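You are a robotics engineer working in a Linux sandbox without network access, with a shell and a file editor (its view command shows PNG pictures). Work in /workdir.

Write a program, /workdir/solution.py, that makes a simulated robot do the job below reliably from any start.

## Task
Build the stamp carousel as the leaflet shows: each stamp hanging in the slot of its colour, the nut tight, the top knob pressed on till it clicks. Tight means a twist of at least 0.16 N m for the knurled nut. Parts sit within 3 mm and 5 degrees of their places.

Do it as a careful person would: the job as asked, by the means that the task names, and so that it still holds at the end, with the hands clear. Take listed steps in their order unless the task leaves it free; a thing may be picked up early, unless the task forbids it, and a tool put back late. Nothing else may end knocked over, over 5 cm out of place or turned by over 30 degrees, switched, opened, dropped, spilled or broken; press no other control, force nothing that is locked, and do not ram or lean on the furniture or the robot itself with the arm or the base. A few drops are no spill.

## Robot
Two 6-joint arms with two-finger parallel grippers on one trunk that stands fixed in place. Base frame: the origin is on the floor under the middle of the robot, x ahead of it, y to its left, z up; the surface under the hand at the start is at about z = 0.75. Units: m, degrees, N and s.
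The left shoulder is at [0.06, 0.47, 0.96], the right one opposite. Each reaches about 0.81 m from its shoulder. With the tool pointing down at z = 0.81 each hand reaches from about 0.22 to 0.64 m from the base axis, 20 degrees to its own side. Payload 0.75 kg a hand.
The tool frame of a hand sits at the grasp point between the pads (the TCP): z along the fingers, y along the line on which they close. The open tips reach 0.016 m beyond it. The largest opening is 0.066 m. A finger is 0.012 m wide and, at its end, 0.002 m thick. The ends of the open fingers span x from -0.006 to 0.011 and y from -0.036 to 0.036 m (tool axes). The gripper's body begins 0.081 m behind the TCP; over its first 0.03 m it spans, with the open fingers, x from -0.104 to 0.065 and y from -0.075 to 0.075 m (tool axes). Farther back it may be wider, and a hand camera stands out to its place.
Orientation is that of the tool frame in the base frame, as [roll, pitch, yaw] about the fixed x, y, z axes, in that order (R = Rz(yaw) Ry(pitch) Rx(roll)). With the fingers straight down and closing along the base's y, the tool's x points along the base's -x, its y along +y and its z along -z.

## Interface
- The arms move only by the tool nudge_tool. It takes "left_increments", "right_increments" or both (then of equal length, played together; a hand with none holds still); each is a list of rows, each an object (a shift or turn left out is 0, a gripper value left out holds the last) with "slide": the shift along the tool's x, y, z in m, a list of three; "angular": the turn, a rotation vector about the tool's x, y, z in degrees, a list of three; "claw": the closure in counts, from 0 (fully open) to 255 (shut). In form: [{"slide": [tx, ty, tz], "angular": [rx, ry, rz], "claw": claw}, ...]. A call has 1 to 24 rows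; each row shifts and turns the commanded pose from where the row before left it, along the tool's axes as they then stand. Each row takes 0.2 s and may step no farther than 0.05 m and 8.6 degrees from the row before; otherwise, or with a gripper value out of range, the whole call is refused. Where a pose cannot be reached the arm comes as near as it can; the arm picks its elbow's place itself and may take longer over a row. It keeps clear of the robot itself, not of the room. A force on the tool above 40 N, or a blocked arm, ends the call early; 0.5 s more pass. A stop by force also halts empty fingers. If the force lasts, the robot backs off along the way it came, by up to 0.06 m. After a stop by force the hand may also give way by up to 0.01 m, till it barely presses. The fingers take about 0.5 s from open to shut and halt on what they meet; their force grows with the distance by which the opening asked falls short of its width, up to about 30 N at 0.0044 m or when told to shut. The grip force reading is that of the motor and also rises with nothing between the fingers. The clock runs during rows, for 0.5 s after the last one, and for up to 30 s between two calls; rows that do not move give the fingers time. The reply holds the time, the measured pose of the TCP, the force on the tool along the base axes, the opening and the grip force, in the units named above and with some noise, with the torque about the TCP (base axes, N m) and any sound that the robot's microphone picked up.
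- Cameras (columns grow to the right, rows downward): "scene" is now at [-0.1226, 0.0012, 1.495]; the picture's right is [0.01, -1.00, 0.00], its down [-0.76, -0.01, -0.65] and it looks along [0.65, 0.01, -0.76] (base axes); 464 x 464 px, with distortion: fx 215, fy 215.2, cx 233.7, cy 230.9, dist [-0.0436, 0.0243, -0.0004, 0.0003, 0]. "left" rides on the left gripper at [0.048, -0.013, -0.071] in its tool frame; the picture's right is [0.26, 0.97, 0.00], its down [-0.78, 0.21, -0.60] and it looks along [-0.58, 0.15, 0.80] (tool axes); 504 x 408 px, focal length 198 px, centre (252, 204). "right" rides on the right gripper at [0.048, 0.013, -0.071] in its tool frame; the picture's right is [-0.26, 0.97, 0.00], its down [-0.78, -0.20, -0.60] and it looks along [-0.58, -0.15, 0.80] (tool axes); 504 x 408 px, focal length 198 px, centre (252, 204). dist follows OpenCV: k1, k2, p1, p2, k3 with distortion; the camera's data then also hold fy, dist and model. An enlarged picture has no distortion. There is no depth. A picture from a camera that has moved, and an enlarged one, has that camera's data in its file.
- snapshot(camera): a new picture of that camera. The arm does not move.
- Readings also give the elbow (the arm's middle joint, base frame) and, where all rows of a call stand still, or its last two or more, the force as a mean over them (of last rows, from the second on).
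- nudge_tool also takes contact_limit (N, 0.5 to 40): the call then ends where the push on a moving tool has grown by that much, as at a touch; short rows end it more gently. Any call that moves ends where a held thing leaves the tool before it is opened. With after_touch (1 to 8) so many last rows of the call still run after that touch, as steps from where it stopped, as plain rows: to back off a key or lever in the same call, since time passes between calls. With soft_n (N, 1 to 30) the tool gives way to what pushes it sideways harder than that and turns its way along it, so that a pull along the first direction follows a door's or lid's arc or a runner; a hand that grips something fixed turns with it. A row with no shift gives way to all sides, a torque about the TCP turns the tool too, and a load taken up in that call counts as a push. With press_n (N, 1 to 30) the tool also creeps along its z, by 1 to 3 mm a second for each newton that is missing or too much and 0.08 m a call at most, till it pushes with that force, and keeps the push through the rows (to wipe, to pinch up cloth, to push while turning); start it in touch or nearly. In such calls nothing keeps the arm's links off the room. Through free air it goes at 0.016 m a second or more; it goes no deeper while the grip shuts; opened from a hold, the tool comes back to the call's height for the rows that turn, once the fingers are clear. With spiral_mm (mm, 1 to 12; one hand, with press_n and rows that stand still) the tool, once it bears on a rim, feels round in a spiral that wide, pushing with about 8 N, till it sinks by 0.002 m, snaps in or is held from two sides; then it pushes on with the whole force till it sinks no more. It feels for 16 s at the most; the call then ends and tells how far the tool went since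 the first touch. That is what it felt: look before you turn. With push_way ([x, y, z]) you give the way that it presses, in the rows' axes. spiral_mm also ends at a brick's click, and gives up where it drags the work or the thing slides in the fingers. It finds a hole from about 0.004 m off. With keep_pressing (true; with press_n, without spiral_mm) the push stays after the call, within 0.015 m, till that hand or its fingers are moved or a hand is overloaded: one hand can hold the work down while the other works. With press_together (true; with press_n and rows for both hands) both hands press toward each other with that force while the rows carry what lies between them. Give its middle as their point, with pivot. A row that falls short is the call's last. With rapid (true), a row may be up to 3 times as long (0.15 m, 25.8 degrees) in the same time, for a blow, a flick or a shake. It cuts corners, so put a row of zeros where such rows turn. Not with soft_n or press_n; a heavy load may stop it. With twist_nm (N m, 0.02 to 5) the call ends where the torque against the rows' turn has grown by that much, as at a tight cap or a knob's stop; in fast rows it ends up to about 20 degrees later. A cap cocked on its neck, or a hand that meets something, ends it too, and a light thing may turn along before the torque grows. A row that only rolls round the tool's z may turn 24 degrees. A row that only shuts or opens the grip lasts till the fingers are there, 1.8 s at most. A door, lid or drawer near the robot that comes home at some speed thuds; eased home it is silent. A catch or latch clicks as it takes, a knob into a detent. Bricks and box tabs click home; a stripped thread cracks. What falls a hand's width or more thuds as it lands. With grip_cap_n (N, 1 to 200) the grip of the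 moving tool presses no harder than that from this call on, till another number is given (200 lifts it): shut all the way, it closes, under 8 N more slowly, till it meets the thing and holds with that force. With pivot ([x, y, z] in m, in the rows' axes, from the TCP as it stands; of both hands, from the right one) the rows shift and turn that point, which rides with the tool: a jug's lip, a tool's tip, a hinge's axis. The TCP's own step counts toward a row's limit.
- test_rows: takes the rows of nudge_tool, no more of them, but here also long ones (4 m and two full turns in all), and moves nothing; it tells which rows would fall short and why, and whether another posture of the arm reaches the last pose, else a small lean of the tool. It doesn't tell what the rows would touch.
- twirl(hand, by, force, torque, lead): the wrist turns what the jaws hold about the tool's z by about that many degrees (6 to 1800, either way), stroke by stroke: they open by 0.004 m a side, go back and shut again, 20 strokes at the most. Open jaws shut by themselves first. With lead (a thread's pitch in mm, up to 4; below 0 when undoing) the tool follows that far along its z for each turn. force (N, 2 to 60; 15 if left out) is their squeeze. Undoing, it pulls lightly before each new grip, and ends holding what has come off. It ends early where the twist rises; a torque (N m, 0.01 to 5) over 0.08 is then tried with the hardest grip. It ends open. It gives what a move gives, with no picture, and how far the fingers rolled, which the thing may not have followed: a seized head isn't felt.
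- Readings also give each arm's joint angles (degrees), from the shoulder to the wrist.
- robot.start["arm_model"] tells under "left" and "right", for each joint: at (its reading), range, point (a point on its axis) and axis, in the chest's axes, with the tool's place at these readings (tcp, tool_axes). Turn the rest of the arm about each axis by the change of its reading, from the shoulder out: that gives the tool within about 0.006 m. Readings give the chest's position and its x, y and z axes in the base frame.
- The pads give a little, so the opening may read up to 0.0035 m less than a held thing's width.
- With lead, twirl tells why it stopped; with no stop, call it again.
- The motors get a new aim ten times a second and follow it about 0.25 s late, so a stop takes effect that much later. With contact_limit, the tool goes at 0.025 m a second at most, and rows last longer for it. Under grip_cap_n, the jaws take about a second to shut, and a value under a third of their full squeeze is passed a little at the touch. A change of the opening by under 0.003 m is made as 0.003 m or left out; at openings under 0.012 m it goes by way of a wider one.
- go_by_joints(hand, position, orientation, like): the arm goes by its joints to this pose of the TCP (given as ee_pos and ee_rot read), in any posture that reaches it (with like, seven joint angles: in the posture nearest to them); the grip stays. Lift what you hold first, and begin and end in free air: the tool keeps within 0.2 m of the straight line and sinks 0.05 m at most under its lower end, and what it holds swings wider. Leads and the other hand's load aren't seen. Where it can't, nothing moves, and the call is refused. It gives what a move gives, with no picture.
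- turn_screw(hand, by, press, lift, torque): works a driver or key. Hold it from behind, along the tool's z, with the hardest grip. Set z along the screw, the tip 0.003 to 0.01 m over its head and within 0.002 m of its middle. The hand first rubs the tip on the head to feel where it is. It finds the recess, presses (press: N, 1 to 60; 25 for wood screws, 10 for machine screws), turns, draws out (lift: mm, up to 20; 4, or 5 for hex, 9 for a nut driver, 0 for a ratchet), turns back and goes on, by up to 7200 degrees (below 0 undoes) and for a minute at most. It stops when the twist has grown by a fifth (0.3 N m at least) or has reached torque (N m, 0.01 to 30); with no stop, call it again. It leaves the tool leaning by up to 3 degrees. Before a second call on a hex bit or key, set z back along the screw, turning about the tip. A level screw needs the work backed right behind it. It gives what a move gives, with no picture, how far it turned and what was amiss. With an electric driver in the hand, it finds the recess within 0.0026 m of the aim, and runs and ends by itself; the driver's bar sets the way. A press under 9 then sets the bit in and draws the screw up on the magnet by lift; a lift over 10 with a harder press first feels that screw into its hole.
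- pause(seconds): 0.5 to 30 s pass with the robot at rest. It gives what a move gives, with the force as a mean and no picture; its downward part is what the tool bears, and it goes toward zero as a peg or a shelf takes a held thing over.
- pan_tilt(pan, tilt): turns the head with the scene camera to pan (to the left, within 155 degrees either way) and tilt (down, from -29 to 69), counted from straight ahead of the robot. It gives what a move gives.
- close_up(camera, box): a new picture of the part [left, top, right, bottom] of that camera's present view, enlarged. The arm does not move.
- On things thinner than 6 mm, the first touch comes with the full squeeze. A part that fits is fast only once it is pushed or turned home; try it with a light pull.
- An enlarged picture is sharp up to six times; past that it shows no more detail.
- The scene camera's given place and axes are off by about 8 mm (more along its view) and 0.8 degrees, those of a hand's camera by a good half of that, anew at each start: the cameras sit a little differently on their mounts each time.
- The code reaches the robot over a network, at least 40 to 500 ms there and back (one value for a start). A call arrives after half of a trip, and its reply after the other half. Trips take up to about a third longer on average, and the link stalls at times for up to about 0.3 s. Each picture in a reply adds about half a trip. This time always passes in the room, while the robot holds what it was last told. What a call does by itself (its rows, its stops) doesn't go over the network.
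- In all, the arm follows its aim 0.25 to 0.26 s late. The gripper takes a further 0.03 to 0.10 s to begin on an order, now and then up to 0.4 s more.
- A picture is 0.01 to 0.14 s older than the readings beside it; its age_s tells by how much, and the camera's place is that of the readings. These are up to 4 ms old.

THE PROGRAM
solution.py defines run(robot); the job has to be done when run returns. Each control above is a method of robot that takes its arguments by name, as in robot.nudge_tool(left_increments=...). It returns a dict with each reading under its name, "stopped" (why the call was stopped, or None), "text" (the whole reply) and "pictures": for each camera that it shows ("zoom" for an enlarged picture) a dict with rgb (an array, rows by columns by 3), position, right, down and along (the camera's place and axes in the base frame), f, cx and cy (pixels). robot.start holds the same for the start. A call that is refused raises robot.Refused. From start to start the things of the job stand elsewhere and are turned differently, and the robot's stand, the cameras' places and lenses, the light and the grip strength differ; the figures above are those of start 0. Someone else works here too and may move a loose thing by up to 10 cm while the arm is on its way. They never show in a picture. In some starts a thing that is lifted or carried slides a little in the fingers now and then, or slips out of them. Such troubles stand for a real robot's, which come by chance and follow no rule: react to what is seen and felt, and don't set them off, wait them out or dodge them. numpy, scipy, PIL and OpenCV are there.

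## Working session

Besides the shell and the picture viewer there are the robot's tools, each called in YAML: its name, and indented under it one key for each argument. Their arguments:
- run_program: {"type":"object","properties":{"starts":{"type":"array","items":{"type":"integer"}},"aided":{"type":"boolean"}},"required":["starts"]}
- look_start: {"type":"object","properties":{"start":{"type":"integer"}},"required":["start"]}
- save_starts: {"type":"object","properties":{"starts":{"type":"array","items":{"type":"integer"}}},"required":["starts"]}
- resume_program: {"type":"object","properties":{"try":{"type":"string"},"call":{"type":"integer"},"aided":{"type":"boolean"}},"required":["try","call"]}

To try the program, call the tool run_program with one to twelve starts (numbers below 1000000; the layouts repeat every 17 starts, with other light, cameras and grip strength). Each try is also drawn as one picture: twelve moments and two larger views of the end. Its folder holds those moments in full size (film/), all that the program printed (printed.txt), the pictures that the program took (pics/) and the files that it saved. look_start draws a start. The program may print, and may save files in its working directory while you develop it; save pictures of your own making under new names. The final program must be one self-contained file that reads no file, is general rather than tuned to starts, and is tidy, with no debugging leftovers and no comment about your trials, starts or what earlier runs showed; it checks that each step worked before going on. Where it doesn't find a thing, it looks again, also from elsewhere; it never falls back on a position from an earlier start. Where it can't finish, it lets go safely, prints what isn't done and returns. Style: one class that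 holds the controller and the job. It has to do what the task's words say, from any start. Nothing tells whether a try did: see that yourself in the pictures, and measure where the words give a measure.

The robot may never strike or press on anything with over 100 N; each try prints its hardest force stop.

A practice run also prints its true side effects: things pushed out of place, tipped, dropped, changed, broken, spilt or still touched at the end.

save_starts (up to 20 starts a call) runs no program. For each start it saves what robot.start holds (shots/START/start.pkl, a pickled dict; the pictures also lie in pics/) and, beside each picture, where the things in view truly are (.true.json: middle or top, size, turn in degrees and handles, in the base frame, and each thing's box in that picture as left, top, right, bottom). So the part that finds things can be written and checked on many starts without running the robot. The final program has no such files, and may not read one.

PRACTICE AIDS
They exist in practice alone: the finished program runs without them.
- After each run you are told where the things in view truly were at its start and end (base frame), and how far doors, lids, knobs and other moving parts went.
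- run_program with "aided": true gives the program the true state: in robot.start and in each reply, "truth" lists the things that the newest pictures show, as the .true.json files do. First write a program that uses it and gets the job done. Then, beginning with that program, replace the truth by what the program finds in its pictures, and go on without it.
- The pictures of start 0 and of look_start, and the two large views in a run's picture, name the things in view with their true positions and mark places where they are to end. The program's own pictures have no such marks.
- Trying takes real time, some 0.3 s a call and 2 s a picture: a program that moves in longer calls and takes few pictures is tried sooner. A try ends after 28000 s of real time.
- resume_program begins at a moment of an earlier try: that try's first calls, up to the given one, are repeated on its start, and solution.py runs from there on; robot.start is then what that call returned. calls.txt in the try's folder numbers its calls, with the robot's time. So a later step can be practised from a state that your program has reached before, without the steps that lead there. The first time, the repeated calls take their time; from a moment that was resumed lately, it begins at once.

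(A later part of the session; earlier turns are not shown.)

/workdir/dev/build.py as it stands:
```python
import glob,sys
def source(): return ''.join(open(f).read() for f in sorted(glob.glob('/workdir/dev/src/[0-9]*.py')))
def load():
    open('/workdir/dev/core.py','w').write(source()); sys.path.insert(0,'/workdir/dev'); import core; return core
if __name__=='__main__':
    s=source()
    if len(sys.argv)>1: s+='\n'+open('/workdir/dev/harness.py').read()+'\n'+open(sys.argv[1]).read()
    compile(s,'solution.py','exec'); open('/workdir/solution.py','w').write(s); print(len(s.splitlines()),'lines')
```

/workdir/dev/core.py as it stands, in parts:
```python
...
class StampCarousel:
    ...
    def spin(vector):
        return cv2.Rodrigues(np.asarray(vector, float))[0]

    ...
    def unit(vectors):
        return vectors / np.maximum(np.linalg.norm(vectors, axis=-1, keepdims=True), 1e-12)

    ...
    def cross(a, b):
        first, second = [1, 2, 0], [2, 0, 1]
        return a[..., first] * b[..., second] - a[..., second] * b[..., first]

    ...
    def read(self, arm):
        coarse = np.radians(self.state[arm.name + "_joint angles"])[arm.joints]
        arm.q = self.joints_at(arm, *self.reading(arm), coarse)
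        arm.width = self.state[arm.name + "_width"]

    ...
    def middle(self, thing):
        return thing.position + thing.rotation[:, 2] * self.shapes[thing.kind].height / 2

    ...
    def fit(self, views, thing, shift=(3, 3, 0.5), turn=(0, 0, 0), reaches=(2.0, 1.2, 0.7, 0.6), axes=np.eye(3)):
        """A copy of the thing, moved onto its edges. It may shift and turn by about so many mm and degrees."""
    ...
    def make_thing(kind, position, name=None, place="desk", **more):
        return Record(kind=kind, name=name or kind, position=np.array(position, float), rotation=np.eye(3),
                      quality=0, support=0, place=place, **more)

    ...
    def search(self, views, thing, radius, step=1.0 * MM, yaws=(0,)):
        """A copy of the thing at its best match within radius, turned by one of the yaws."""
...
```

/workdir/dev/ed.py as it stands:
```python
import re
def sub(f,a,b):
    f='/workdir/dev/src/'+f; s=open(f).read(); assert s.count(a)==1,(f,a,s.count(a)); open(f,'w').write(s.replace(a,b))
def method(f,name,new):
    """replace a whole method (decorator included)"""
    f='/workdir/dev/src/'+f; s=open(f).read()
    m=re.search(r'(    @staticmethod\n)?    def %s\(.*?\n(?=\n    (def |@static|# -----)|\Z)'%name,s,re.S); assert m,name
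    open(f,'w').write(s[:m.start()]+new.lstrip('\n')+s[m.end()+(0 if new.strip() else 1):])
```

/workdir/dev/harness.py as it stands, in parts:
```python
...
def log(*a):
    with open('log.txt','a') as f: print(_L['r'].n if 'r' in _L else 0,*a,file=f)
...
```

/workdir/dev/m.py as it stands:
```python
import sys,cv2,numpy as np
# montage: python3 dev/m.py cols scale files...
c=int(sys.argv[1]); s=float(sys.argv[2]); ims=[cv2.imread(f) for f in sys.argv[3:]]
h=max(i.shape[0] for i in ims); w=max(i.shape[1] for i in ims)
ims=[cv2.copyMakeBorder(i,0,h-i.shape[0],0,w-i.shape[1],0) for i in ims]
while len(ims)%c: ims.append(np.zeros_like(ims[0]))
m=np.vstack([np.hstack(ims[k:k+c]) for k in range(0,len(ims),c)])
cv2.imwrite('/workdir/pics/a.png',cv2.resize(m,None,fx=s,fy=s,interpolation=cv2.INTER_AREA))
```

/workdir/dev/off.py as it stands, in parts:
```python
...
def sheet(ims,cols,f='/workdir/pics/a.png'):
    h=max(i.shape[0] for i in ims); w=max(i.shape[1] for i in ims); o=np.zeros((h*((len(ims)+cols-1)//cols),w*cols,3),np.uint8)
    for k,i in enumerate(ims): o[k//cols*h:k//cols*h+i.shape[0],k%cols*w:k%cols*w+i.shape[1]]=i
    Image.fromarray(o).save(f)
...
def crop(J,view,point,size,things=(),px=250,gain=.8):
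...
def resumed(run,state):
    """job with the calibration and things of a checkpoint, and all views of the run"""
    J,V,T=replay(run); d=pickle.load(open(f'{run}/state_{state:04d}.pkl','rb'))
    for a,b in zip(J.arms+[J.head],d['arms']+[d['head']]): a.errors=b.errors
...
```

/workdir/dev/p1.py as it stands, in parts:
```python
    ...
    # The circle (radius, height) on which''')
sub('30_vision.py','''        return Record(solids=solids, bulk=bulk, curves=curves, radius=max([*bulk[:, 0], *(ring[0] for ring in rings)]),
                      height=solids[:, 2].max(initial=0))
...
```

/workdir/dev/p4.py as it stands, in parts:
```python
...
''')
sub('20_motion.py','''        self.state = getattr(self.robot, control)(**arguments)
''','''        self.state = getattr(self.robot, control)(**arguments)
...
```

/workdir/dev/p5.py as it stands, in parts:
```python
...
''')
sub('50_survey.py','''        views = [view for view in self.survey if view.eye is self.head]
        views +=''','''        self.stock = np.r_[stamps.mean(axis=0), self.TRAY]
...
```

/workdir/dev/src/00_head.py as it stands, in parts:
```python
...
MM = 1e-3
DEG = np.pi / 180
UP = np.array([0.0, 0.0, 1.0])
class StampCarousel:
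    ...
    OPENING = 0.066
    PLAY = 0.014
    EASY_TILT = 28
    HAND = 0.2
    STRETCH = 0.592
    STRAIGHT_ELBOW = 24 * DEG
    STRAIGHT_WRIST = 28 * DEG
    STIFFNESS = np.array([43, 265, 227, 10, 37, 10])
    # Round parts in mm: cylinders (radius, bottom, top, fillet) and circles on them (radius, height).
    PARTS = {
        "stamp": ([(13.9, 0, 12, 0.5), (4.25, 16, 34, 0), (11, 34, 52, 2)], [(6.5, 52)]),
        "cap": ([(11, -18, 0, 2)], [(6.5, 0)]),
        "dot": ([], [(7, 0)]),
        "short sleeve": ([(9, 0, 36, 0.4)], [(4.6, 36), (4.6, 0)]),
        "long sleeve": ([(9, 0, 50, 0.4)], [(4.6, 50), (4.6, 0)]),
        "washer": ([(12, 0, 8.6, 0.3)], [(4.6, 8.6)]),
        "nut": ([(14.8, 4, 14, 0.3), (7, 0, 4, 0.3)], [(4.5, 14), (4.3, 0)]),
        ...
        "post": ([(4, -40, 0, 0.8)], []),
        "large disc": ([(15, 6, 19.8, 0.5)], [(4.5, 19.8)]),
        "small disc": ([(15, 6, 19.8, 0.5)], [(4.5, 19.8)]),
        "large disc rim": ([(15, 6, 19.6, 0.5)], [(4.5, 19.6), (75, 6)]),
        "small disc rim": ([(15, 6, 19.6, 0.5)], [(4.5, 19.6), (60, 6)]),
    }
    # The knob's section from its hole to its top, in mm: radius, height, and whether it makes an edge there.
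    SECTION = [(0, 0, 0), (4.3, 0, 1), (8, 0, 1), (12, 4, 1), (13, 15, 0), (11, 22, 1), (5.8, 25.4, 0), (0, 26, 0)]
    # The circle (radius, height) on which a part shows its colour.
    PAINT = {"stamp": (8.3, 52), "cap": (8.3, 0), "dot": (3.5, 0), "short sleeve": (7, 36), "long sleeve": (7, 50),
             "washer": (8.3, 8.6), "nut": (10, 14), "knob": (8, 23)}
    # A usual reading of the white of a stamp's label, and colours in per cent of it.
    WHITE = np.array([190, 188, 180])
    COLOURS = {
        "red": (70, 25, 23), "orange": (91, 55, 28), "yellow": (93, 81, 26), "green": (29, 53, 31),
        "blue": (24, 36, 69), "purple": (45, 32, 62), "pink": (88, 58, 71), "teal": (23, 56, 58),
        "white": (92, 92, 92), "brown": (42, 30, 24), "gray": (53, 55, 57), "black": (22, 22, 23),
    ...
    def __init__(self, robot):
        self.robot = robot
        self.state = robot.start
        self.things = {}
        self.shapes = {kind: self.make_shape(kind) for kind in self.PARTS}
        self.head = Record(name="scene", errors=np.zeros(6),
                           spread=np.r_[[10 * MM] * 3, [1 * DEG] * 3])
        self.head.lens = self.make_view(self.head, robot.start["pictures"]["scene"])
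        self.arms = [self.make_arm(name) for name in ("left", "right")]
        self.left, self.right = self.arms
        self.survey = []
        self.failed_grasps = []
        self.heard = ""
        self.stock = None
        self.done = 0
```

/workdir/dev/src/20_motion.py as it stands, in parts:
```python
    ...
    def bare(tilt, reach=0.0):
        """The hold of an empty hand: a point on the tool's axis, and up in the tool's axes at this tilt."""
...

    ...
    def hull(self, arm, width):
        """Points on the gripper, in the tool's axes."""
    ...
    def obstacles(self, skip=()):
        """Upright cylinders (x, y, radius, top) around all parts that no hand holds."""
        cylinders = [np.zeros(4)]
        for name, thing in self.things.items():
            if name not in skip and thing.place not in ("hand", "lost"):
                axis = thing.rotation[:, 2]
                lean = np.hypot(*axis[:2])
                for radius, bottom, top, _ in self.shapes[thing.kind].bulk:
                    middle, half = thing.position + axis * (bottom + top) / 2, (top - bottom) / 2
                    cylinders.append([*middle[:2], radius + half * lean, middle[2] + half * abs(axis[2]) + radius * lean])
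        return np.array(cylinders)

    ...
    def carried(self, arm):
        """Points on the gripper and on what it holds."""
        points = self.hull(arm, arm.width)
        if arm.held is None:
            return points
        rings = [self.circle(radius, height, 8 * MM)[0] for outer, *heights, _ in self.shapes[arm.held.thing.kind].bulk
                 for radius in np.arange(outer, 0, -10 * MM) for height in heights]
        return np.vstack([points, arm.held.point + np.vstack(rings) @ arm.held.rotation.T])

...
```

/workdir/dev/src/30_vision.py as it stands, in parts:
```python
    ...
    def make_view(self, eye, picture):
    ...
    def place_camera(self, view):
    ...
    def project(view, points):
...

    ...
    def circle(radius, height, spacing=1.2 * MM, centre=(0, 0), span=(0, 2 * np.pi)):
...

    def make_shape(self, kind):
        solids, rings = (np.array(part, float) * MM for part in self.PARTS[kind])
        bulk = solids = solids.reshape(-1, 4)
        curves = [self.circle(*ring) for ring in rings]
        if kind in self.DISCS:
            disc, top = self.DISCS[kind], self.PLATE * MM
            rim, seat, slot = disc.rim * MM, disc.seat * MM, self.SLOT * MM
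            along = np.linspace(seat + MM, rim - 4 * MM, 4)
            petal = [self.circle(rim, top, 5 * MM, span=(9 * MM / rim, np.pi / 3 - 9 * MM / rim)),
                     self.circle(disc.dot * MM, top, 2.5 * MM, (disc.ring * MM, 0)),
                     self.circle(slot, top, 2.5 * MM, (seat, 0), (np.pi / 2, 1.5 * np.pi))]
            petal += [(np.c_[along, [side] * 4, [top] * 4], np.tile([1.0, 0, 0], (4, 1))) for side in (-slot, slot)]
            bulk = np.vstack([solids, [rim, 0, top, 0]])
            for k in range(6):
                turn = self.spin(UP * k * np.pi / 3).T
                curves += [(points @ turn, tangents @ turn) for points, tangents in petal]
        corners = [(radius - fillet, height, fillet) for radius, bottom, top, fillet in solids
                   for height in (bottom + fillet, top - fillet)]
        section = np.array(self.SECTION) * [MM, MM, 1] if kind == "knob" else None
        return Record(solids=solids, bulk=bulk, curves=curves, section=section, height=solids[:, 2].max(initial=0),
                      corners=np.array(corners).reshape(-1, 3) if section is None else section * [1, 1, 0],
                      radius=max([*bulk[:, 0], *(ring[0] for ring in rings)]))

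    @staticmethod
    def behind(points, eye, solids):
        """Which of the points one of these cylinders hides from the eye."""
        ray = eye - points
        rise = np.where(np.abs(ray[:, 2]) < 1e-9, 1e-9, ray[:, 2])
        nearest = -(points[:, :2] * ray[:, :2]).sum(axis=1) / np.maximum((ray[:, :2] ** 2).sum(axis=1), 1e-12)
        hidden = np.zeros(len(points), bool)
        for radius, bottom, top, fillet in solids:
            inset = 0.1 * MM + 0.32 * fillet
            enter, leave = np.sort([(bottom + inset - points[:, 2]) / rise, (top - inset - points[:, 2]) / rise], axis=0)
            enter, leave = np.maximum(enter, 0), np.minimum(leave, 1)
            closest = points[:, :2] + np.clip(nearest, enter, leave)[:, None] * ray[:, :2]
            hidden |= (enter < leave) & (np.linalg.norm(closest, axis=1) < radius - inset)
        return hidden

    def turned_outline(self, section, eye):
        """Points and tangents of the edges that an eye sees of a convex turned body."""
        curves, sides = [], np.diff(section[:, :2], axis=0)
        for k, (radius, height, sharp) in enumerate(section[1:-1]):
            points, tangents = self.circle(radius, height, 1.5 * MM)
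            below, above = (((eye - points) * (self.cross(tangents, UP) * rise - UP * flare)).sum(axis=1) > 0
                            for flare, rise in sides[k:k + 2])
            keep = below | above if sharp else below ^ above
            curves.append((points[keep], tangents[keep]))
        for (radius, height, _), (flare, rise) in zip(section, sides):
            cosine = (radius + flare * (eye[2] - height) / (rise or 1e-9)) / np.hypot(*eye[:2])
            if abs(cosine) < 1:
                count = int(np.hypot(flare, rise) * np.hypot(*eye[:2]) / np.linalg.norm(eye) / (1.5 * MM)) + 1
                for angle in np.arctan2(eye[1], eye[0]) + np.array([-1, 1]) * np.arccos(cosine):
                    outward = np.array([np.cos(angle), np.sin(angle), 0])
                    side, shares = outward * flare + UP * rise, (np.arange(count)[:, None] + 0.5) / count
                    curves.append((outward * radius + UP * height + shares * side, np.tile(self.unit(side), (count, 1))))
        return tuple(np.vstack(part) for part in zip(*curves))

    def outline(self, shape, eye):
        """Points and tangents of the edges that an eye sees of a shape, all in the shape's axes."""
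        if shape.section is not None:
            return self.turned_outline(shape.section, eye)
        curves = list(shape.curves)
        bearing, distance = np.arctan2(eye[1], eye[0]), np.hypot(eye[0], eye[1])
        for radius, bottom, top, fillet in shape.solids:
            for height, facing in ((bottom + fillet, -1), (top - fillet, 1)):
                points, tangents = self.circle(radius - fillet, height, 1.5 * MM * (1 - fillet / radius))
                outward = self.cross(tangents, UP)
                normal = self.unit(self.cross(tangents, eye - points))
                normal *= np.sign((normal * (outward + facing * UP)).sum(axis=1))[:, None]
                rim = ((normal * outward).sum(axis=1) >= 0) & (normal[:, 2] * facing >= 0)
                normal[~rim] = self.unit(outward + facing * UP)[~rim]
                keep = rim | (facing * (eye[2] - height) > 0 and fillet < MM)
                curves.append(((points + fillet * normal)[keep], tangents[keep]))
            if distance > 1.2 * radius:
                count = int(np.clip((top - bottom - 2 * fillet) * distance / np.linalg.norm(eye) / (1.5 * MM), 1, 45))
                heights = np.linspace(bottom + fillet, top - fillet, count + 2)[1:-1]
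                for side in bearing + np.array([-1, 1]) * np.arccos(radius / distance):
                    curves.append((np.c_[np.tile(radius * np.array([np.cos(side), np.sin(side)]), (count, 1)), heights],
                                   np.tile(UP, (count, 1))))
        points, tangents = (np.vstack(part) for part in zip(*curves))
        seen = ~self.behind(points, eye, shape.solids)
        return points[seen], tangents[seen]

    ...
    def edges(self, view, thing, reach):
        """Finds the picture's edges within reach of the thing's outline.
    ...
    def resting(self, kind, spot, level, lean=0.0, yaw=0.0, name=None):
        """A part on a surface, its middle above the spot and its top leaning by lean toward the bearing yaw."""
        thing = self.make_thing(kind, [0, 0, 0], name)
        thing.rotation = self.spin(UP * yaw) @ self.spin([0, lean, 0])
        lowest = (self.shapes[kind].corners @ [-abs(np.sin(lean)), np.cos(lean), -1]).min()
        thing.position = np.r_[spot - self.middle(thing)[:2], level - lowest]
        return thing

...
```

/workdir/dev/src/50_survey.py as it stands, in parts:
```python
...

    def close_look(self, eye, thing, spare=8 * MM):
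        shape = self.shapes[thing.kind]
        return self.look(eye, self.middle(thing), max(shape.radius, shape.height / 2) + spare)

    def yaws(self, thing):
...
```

```bash
cd /workdir; cat > dev/L.sh <<'E'
#!/bin/bash
# L.sh run from to
awk -v a=${2:-0} -v b=${3:-99999} '$1+0>=a && $1+0<=b' runs/$1/log.txt | sed 's/  */ /g' | cut -c1-${4:-170}
E
chmod +x dev/L.sh; dev/L.sh 026_start27 104 | grep -v -E " move | settle "; ls runs/026_start33/dbg | tail -5
```

```text
104 inspect knob [ 382.2 -253.5 768.1] q0.86 m0.83 [ 382.6 -253.1 769.1] 756.0 axis [ 0. 0. 100.]
104 SAVE before thread short sleeve t=170 cpu=25
104 >find_tip left 0
110 confirm foot q0.69 [-1.6 -1.4 0. ] [-0. -0.] yaw 0.0
110 <find_tip [452.7 144. 928.3]
110 >shift_aside short sleeve 0.04 left 0
110 >free_spot short sleeve 0.04
112 <free_spot [332.7 66. 752. ]
112 PICK right short sleeve 5 [ 541.4 -235.3 755.2]
116 confirm short sleeve q0.90 [0.1 0.1 0.3] [ 0. -0.] yaw 0.0
121 hold right short sleeve q0.74 w16.8 [ 4.1 -0.8 40. ] d [-0.8 -0.8 0.3] [ 0.3 0.3 -0. ]
121 >put_down right [332.7 66. ]
123 hold right short sleeve q0.83 w16.8 [ 4.2 -0.7 39.7] d [ 0.1 0. -0.3] [ 0. -0.1 -0. ]
127 PICK left short sleeve 0 [334.2 67.7 755. ]
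133 confirm short sleeve q0.88 [-1.9 -0.2 -0.2] [-0. 0.] yaw 0.0
138 hold left short sleeve q0.82 w15.7 [-0.4 -0.1 42.7] d [-1.9 -0.1 4.4] [-0.3 0.2 -0. ]
138 >enter left [452.7 144. 928.3] 0.007
139 >foot_stays
140 <foot_stays True
141 hold left short sleeve q0.81 w15.7 [-0.5 -0.1 42.7] d [-0. -0. -0.] [ 0.1 -0.1 0. ]
145 hold left short sleeve q0.70 w15.7 [-0.9 0. 44. ] d [-0.4 0.1 1.3] [ 0. 0.6 -0. ]
152 on_post short sleeve 2.5 q0.70 [ 0.2 -0.4]
152 SAVE before thread large disc t=269 cpu=27
152 >find_tip left 0
157 confirm foot q0.70 [-0.1 0.4 -0.4] [-0. -0.] yaw 0.0
157 <find_tip [452.7 144.4 927.8]
157 PICK left large disc 0 [437.6 505.6 754.8]
160 confirm large disc q0.96 [ 0.4 0. -0.6] [-0. -0.] yaw 0.0
165 hold left large disc q0.84 w29.0 [ 1.2 -0.2 26.5] d [-0.5 -0.2 -0.1] [ 0. -0.2 -0. ]
165 >enter left [452.7 144.4 927.8] 0.007
167 >foot_stays
168 <foot_stays True
169 hold left large disc q0.76 w29.0 [ 1.2 -0.2 26.5] d [ 0. -0. 0.1] [ 0. -0. -0.]
176 hold left large disc q0.81 w29.0 [ 1.2 -0.3 26.5] d [-0. -0. -0.] [-0. 0.2 0. ]
183 on_post large disc 0.2 q0.85 [-0.1 -0.3]
183 SAVE before fill large disc t=324 cpu=29
183 SAVE before hang large disc t=324 cpu=29
188 confirm large disc q0.81 [ 1.3 0.3 -0.4] [ 0.5 -0.1] yaw -0.0
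188 slots right 28 [0, 1, 2, 3, 4, 5] []
188 >slide_in right large disc 0 28
188 PICK right red 28 [ 454.6 -157.2 754.9]
191 confirm red q0.79 [-0.3 0.2 0.3] [ 0. -0.] yaw 0.0
191 colour red 0.10 [('red', (0.1)), ('brown', (0.54))]
198 hold right red q0.66 w20.6 [21. -0.2 57.5] d [-2.8 -0.2 4.6] [ 0. -0.5 -0. ]
200 confirm large disc q0.81 [0. 0.1 0.2] [ 0.4 -0.1] yaw -0.0
201 hold right red q0.51 w20.6 [20.8 -0.5 58.6] d [-0.2 -0.3 1.1] [-0.3 0.3 0.2]
203 confirm large disc q0.66 [ 0.3 0.3 -0.1] [ 0.5 -0.3] yaw 1.4
204 hold right red q0.58 w20.6 [20.7 -0.6 59.2] d [-0.1 -0.1 0.5] [-0.2 0.1 0.1]
207 hold right red q0.42 w20.6 [20.6 -0.2 58.6] d [-0.1 0.4 -0.5] [-0.2 -0.5 0.1]
207 >swing right large disc 0 -19.02118587306051
213 SAVE before hang large disc t=378 cpu=30
216 confirm large disc q0.77 [0.1 0.1 0.1] [-0.3 -0.9] yaw 3.4
216 slots right 28 [0, 1, 2, 3, 4, 5] [('red', -26, 0.89, 2.8)]
216 PICK right red 28 [399.5 114.5 775.4]
219 confirm red q0.63 [-1. -1.3 0.4] [-0.3 -0.9] yaw 0.0
219 colour red 0.26 [('red', (0.26)), ('brown', (0.48))]
224 hold right red q0.63 w20.6 [24.3 0.5 54. ] d [-0.3 0.5 0.3] [-0.3 0.3 0.2]
224 >swing right large disc 0 -3.3707235876492376
230 SAVE before hang large disc t=402 cpu=31
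233 confirm large disc q0.76 [ 0.7 -0.2 0.5] [-2.6 -1. ] yaw 1.9
233 slots right 28 [1, 2, 3, 4, 5] [('red', -28, 0.92, 1.3)]
233 >slide_in right large disc 1 28
233 >shift_aside white 0.376
233 >free_spot white 0.376
236 <free_spot [500.7 498. 752. ]
236 PICK left white 0 [437.1 25.2 755.2]
240 confirm white q0.93 [-1.8 -0.7 0.1] [-0. -0.] yaw 0.0
240 colour white 0.03 [('white', (0.03)), ('pink', (0.39))]
245 hold left white q0.73 w20.6 [-0.3 0.1 49.2] d [0.3 0.1 0. ] [-0.6 -0.2 -0. ]
245 >put_down left [500.7 498. ]
248 hold left white q0.66 w20.6 [-1.1 0.3 48.7] d [-0.8 0.2 -0.5] [-0.4 -1.5 0. ]
252 PICK right orange 28 [371.8 27.2 755.1]
257 confirm orange q0.82 [-0.1 -0.4 0.7] [ 0. -0.] yaw 0.0
257 colour orange 0.12 [('orange', (0.12)), ('yellow', (0.37))]
263 hold right orange q0.69 w20.3 [23.5 0.9 52. ] d [-0.3 0.9 -1.3] [-0.8 0. 0.4]
265 confirm large disc q0.87 [0.1 0.2 0.1] [-2.9 -1. ] yaw -0.1
266 hold right orange q0.69 w20.3 [23.5 1. 52. ] d [0. 0.2 0. ] [-0.5 0.1 0.3]
268 confirm large disc q0.85 [-0.1 0.1 -0.3] [-2.8 -0.9] yaw -0.1
268 CRASH Traceback (most recent call last):
268 SAVE end t=473 cpu=32
0187_slots.jpg
0190_confirm0_red.jpg
0195_hold_red.jpg
0197_confirm0_large_disc.jpg
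0198_end.jpg
```

```bash
cd /workdir/runs/026_start27/dbg; python3 /workdir/dev/m.py 4 0.9 0133*jpg 0138*jpg 0191*jpg 0198*jpg 0200*jpg 0201*jpg 0203* 0204* 0207* 0216_slots* 0224* 0268_conf*; cd /workdir; dev/L.sh 026_start27 190 214 | grep -E " move | settle "
```

```text
192 settle [ 0.7 -0.1 -0.5] -> [ 0.7 -0.1 -0.5] 0
193 move [ 454.3 -157.1 755.2] [ 1. -0.5 -0.3] F [0.7 1.9 5.6]
195 settle [ 1. -0.5 -0.3] -> [0.3 0.6 0.9] 2
197 move [ 455. -157.9 775.2] [ 0.5 -0. 1.5] F [ 0.5 0.2 -10.1]
202 move [386.3 78.3 782.1] [ 0.5 0.6 -0.6] F [1.7 2.2 5.4]
205 settle [-0.3 -0.6 -1.2] -> [-0.3 -0.6 -1.2] 0
206 move [406.2 95.7 781.8] [-0.4 -0.3 -1.2] F [-12.3 -19.4 0.6]
208 move [413.1 103. 781.7] [ 1. -0.7 -2.1] F [-13. -21.4 -0.4]
210 move [401.2 118.4 775.4] [-0.1 1.5 -0.7] F [2.2 2.9 4.8]
213 move [400.6 116.3 804.1] [-0.2 -0.1 1. ] F [ 0. 1.4 -8. ]
```

View /workdir/pics/a.png

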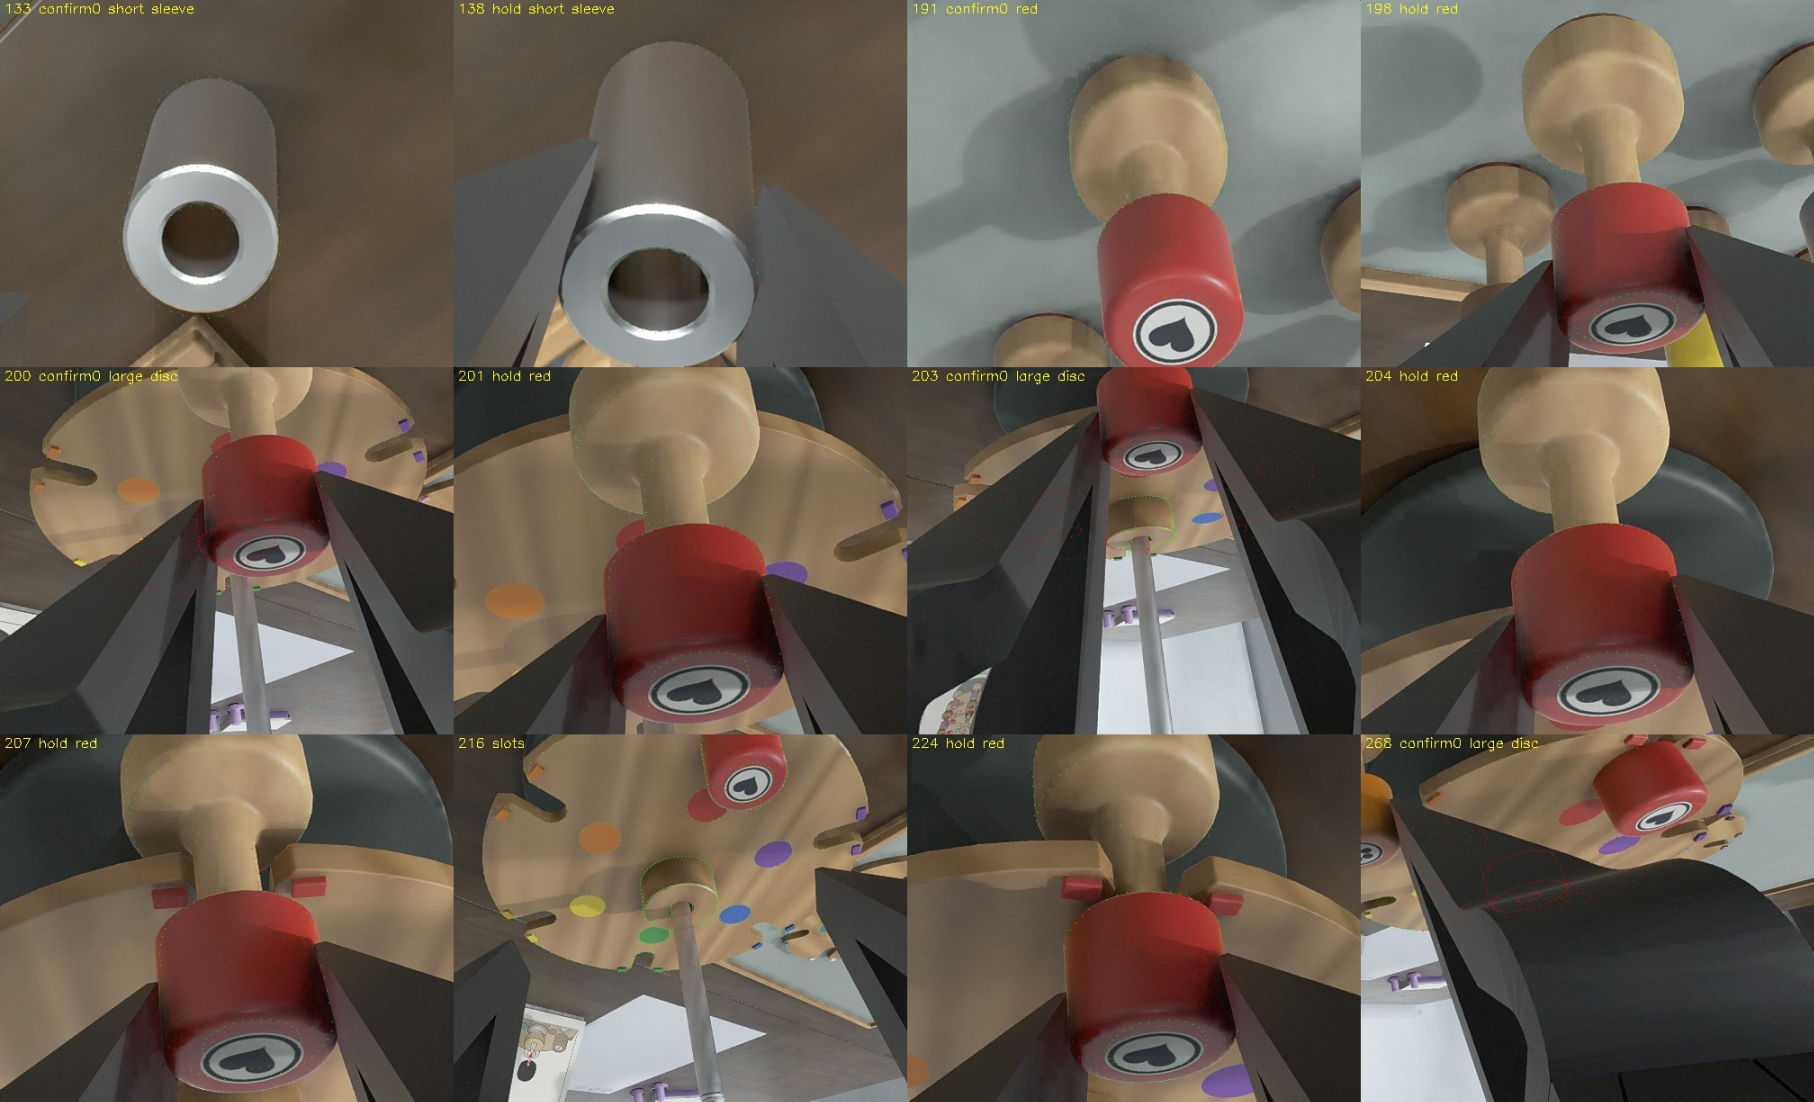

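```bash
cd /workdir; cat > dev/t26.py <<'E'
from off import *
J,V,T=resumed('runs/026_start27',183); D={v.n:v for v in V}
ims=[]
for n,pt in((198,(21,-.2,57.5)),(207,(21,-.2,57.5)),(224,(24.3,.5,54)),(263,(23.5,.9,52))):
    v=D[n]; v.things=[]; p,R=v.tool; up=J.bare(28).up
    level=R@np.array([J.cross(np.eye(3)[1],up),[0,1,0],up]).T; res=[]
    for lean in range(-12,13,4):
      for drop in(-6,-3,0,3):
        t=J.make_thing('stamp',p+R@np.array(pt)*MM-UP*drop*MM); top=t.position+UP*.045; t.rotation=J.spin(level[:,1]*lean*DEG)@level; t.position=top-t.rotation[:,2]*.045
        t=J.fit([v],J.search([v],t,3*MM),(3,2,3),(1,4,0),(3,2,1.2,.7,.5,.5),level); res.append(t)
    res.sort(key=lambda t:-t.quality)
    for t in res[:3]: print(n,round(float(t.quality),2),(t.position-p)@R/MM,np.degrees(np.cross(up,t.rotation[:,2]@R)))
    im=crop(J,v,J.middle(res[0])+UP*.004,.033,[res[0]],900,.7); g=(im==(0,255,0)).all(2); im[cv2.dilate(g.astype('u1'),np.ones((2,2)))>0]=(0,255,0); ims.append(im[:,170:730])
sheet(ims,4)
E
OMP_NUM_THREADS=1 python3 dev/t26.py
```

```text
198 0.68 [21.23 -0.16 53.31] [-0.14 -3.24  0.07]
198 0.67 [21.57 -0.21 53.94] [-0.32 -0.64  0.17]
198 0.62 [20.88 -0.19 57.67] [-0.36 -0.79  0.19]
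207 0.65 [23.86  0.42 51.76] [-0.68  0.46  0.36]
207 0.57 [26.15  0.31 50.54] [-0.53  3.74  0.28]
207 0.53 [20.79 -0.56 53.52] [ 0.24 -4.06 -0.13]
224 0.55 [26.61  1.56 49.89] [-0.14  0.9   0.07]
224 0.51 [24.21  0.38 54.07] [-0.44 -0.89  0.24]
224 0.49 [23.35  0.25 54.26] [-0.31 -2.75  0.16]
263 0.66 [22.28  0.46 52.81] [-0.61 -2.1   0.33]
263 0.63 [23.75  0.87 51.95] [-0.52  1.09  0.28]
263 0.61 [23.35  0.89 52.42] [-0.4   0.27  0.21]
```

View /workdir/pics/a.png

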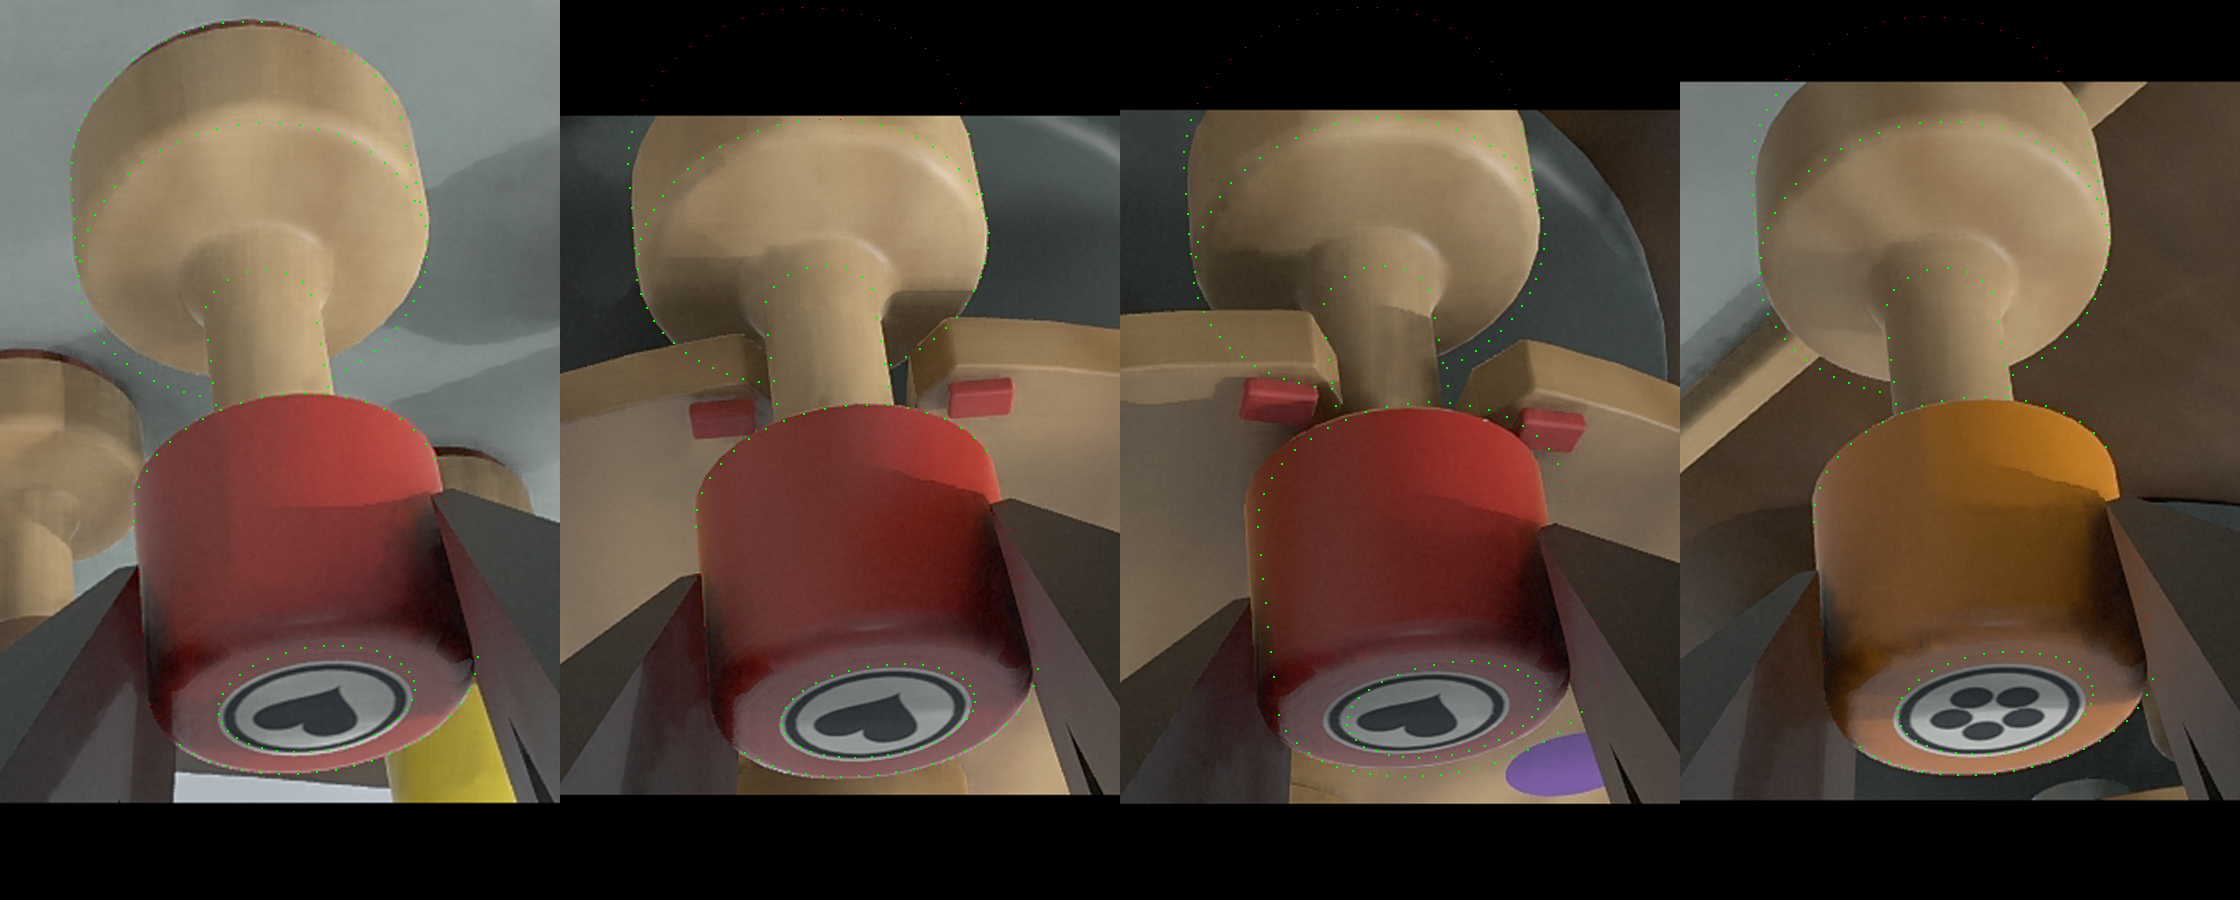

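```bash
cd /workdir; cp -r dev/src dev/src_bak1; cat > dev/p6.py <<'E'
from ed import *
import re
f='/workdir/dev/src/00_head.py'; s=open(f).read()
a=s.index('    # Round parts in mm'); b=s.index('    # The circle (radius, height) on which')
s=s[:a]+'''    # Round parts in mm: the convex bodies that they are turned from, and circles on these, all as (radius, height).
    CAP = [(11, -18), (11, -2.2), (10.7, -1.1), (9.9, -0.3), (8.8, 0)]
    HUB = [(15, 6), (15, 19.6)]
    PARTS = {
        "stamp": ([[(13, 0), (14, 2), (14, 10.2), (13.3, 11.2), (12, 11.8)], [(4.25, 16), (4.25, 34)],
                   [(radius, height + 52) for radius, height in CAP]], [(6.5, 52)]),
        "cap": ([CAP], [(6.5, 0)]),
        "dot": ([], [(7, 0)]),
        "short sleeve": ([[(9, 0), (9, 35.8)]], [(4.6, 35.8), (4.6, 0)]),
        "long sleeve": ([[(9, 0), (9, 49.8)]], [(4.6, 49.8), (4.6, 0)]),
        "washer": ([[(12, 0), (12, 8.6)]], [(4.6, 8.6)]),
        "nut": ([[(14.8, 4), (14.8, 14)], [(7, 0), (7, 4)]], [(4.5, 14), (4.3, 0)]),
        "knob": ([[(8, 0), (12, 4), (13, 15), (11, 22), (5.8, 25.4), (0.5, 26)]], [(4.3, 0)]),
        "foot": ([[(61, 0), (61, 7.5)], [(4, 18), (4, 177.7)]], []),
        "post": ([[(4, -40), (4, -0.3)]], []),
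        "large disc": ([HUB], [(4.5, 19.6)]),
        "small disc": ([HUB], [(4.5, 19.6)]),
        "large disc rim": ([HUB], [(4.5, 19.6), (75, 6)]),
        "small disc rim": ([HUB], [(4.5, 19.6), (60, 6)]),
    }
'''+s[b:]
open(f,'w').write(s)
method('30_vision.py','make_shape','''
    def make_shape(self, kind):
        """A part's sections, the cylinders (radius, bottom, top) around its bodies and all of it, and its fixed edges."""
        bodies, rings = self.PARTS[kind]
        sections = [np.array([(0, body[0][1]), *body, (0, body[-1][1])]) * MM for body in bodies]
        bulk = solids = np.array([(section[:, 0].max(), section[0, 1], section[-1, 1]) for section in sections]).reshape(-1, 3)
        curves = [self.circle(radius * MM, height * MM) for radius, height in rings]
        if kind in self.DISCS:
            disc, top = self.DISCS[kind], self.PLATE * MM
            rim, seat, slot = disc.rim * MM, disc.seat * MM, self.SLOT * MM
            along = np.linspace(seat + MM, rim - 4 * MM, 4)
            petal = [self.circle(rim, top, 5 * MM, span=(9 * MM / rim, np.pi / 3 - 9 * MM / rim)),
                     self.circle(disc.dot * MM, top, 2.5 * MM, (disc.ring * MM, 0)),
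                     self.circle(slot, top, 2.5 * MM, (seat, 0), (np.pi / 2, 1.5 * np.pi))]
            petal += [(np.c_[along, [side] * 4, [top] * 4], np.tile([1.0, 0, 0], (4, 1))) for side in (-slot, slot)]
            bulk = np.vstack([solids, [rim, 0, top]])
            for k in range(6):
                turn = self.spin(UP * k * np.pi / 3).T
                curves += [(points @ turn, tangents @ turn) for points, tangents in petal]
        return Record(bodies=[self.make_body(section) for section in sections], solids=solids, bulk=bulk,
                      curves=[np.vstack(part) for part in zip(*curves, np.zeros((2, 0, 3)))],
                      radius=max([*bulk[:, 0], *(radius * MM for radius, _ in rings)]), height=solids[:, 2].max(initial=0))

    def make_body(self, section):
        """The circles at the corners of a section, with the normals of the faces that meet there."""
        sides, circles = self.unit(np.diff(section, axis=0)), []
        for corner, before, after in zip(section[1:-1], sides, sides[1:]):
            points, tangents = self.circle(*corner, 1.5 * MM)
            normals = [self.cross(tangents, UP) * rise - UP * flare for flare, rise in (before, after)]
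            circles.append((points, tangents, *normals, np.full(len(points), before @ after < np.cos(38 * DEG))))
        return Record(section=section, circles=[np.concatenate(part) for part in zip(*circles)])
''')
sub('30_vision.py','''        for radius, bottom, top, fillet in solids:
            inset = 0.1 * MM + 0.32 * fillet
''','''        inset = 0.3 * MM
        for radius, bottom, top in solids:
''')
method('30_vision.py','turned_outline','''
    def body_outline(self, body, eye):
        """Points and tangents of the edges and of the silhouette that an eye sees of a convex turned body."""
        points, tangents, below, above, sharp = body.circles
        below, above = (((eye - points) * normal).sum(axis=1) > 0 for normal in (below, above))
        seen = (below ^ above) | (below & sharp)
        curves, distance = [(points[seen], tangents[seen])], np.hypot(*eye[:2]) + 1e-9
        for (radius, height), (flare, rise) in zip(body.section[1:-2], np.diff(body.section[1:-1], axis=0)):
            cosine = (radius + flare * (eye[2] - height) / rise) / distance
            count = min(round(np.hypot(flare, rise) * distance / np.linalg.norm(eye) / (1.5 * MM)), 45)
            for side in (-1, 1) if count and abs(cosine) < 1 else ():
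                angle = np.arctan2(eye[1], eye[0]) + side * np.arccos(cosine)
                outward = np.array([np.cos(angle), np.sin(angle), 0])
                line, shares = outward * flare + UP * rise, (np.arange(count)[:, None] + 0.5) / count
                curves.append((outward * radius + UP * height + shares * line, np.tile(self.unit(line), (count, 1))))
        return [np.vstack(part) for part in zip(*curves)]
''')
method('30_vision.py','outline','''
    def outline(self, shape, eye):
        """Points and tangents of the edges that an eye sees of a shape, all in the shape's axes."""
        curves = []
        for number, (points, tangents) in enumerate([self.body_outline(body, eye) for body in shape.bodies] + [shape.curves]):
            seen = ~self.behind(points, eye, [solid for other, solid in enumerate(shape.solids) if other != number])
            curves.append((points[seen], tangents[seen]))
        return [np.vstack(part) for part in zip(*curves)]
''')
sub('30_vision.py','''(self.shapes[kind].corners @ [-abs(np.sin(lean)), np.cos(lean), -1]).min()''','''min((body.section @ [-abs(np.sin(lean)), np.cos(lean)]).min() for body in self.shapes[kind].bodies)''')
sub('20_motion.py','for radius, bottom, top, _ in self.shapes','for radius, bottom, top in self.shapes')
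sub('20_motion.py','for outer, *heights, _ in','for outer, *heights in')
method('30_vision.py','look','''
    def look(self, eye, point=None, size=0.0):
        """A new picture; with points, enlarged so that it shows size metres around them."""
        if point is None:
            return self.make_view(eye, self.robot.snapshot(camera=eye.name)["pictures"][eye.name])
        whole = eye.lens
        if eye is not self.head:
            whole.q = eye.q
        self.place_camera(whole)
        extent = np.array(whole.rgb.shape[1::-1])
        around = size * np.vstack([np.eye(3), -np.eye(3)])
        corners = np.clip(self.project(whole, (np.reshape(point, (-1, 1, 3)) + around).reshape(-1, 3)), 0, extent)
        part = np.clip(np.max(np.ptp(corners, axis=0) / extent), 1 / 6, 1)
        middle = (corners.min(axis=0) + corners.max(axis=0)) / 2
        corner = np.clip(middle - part * extent / 2, 0, (1 - part) * extent)
        box = [int(round(value)) for value in np.r_[corner, corner + part * extent]]
        return self.make_view(eye, self.robot.close_up(camera=eye.name, box=box)["pictures"]["zoom"])
''')
method('50_survey.py','close_look','''
    def close_look(self, eye, thing, spare=8 * MM):
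        return self.look(eye, thing.position + self.skin(thing.kind) @ thing.rotation.T, spare)
''')
method('20_motion.py','carried','''
    def skin(self, kind):
        """Points on the top and bottom faces of the cylinders around a part, in its own axes."""
        return np.vstack([self.circle(radius, height, 8 * MM)[0] for outer, *heights in self.shapes[kind].bulk
                          for radius in np.arange(outer, 0, -10 * MM) for height in heights])

    def carried(self, arm):
        """Points on the gripper and on what it holds."""
        points, held = self.hull(arm, arm.width), arm.held
        return np.vstack([points, held.point + self.skin(held.thing.kind) @ held.rotation.T]) if held else points
''')
E
cd dev && python3 p6.py; cd ..; cat dev/dims.py | head -40; python3 - <<'E'
import glob,collections
c=collections.Counter()
for f in glob.glob('/workdir/runs/0[12]*/dbg/*.jpg'):
    r=f.split('/')[3]; n=f.split('/')[-1][5:-4]
    if n.startswith(('hold','confirm0','inspect0','post')): c[n.split('_',1)[0].rstrip('0')+' '+n.split('_',1)[1]]+=1
print(c)
E
```

```text
from off import *
from scipy.optimize import minimize
def sharp(J,v,t):
    P,A=J.contour(v,t); ok=J.in_sight(v,P)
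    if ok.sum()<8: return 0
    P,A=P[ok],A[ok]; im,g=J.layer(v,0); n=J.unit((A@v.rotation)[:,:2]); uv=J.project(v,P)-.5
    s=lambda x:cv2.remap(im,x[None].astype(np.float32),None,cv2.INTER_CUBIC)[0]
    d=np.linalg.norm(s(uv+n*.8)-s(uv-n*.8),axis=1)/1.6
    return np.mean(np.log(1+d/(2*g)))
def refine(items,kind,make,x0,steps=(2,1,.5,.25,.1),turn=(0,0,0),zfree=.1):
    x=np.array(x0,float)
    def setx(x):
        make(x)
        for J in {id(i[0]):i[0] for i in items}.values(): J.shapes[kind]=J.make_shape(kind)
    def score(x): setx(x); return np.mean([sharp(J,v,t) for J,W,t in items for v in W])
    for st in steps:
        for rep in range(2):
            setx(x)
            for it in items: it[2]=it[0].fit(it[1],it[2],(2,2,zfree),turn)
            for k in range(len(x)):
                c=[x+np.eye(len(x))[k]*st*d for d in(0,-1,1,-2,2)]; x=max(c,key=score)
    print(kind,x,'%.3f'%score(x),[round(float(i[2].quality),2) for i in items][:6]); return x
if __name__=='__main__':
    D=pickle.load(open('dev/cal2.pkl','rb')); C=StampCarousel
    known={'short sleeve':{17:(376,-426,755),19:(320,-98,750)},'long sleeve':{17:(469,-364,755),19:(378,-385,755)},'washer':{17:(532,-412,755),19:(327,-392,755)},'nut':{17:(341,-293,750),19:(415,-432,755)},'knob':{17:(528,-313,755)}}
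    ims=[]
    for kind,ps in known.items():
        items=[]
        for s,p in ps.items():
            J,V=D[s][:2]; t=J.make_thing(kind,np.array(p)*MM); items.append([J,best_views(J,V,t.position+UP*J.shapes[kind].height/2,10),t])
        if kind=='knob':
            def make(x): C.PARTS[kind]=([(x[0],0,x[1],.5)],[])
            x0=[12,18]
        else:
            def make(x): C.PARTS[kind]=([(x[0],0,x[1],.3)],[(x[2],x[1])])
            x0={'short sleeve':[9,37,4.7],'long sleeve':[9,51,4.7],'washer':[12,9,4.5],'nut':[15,12,4.3]}[kind]
        refine(items,kind,make,x0)
        J,W,t=items[0]; m=t.position+UP*J.shapes[kind].height/2
        if kind in('nut','knob'): ims+=[crop(J,v,m,.022,[t],px=200,gain=.6) for v in W[:7]]
    sheet(ims,7)
Counter({'confirm large_disc': 18, 'hold short_sleeve': 16, 'confirm foot': 12, 'hold large_disc': 10, 'inspect nut': 8, 'inspect short_sleeve': 8, 'inspect long_sleeve': 8, 'inspect washer': 8, 'hold red': 8, 'inspect knob': 7, 'hold nut': 7, 'confirm short_sleeve': 7, 'hold long_sleeve': 4, 'hold washer': 4, 'confirm red': 4, 'confirm long_sleeve': 2, 'confirm nut': 2, 'confirm washer': 2, 'hold small_disc': 2, 'post large_disc': 2, 'hold white': 2, 'post short_sleeve': 2, 'hold orange': 2, 'hold purple': 2, 'confirm small_disc': 1, 'confirm orange': 1, 'confirm white': 1, 'confirm purple': 1, 'confirm blue': 1})
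```

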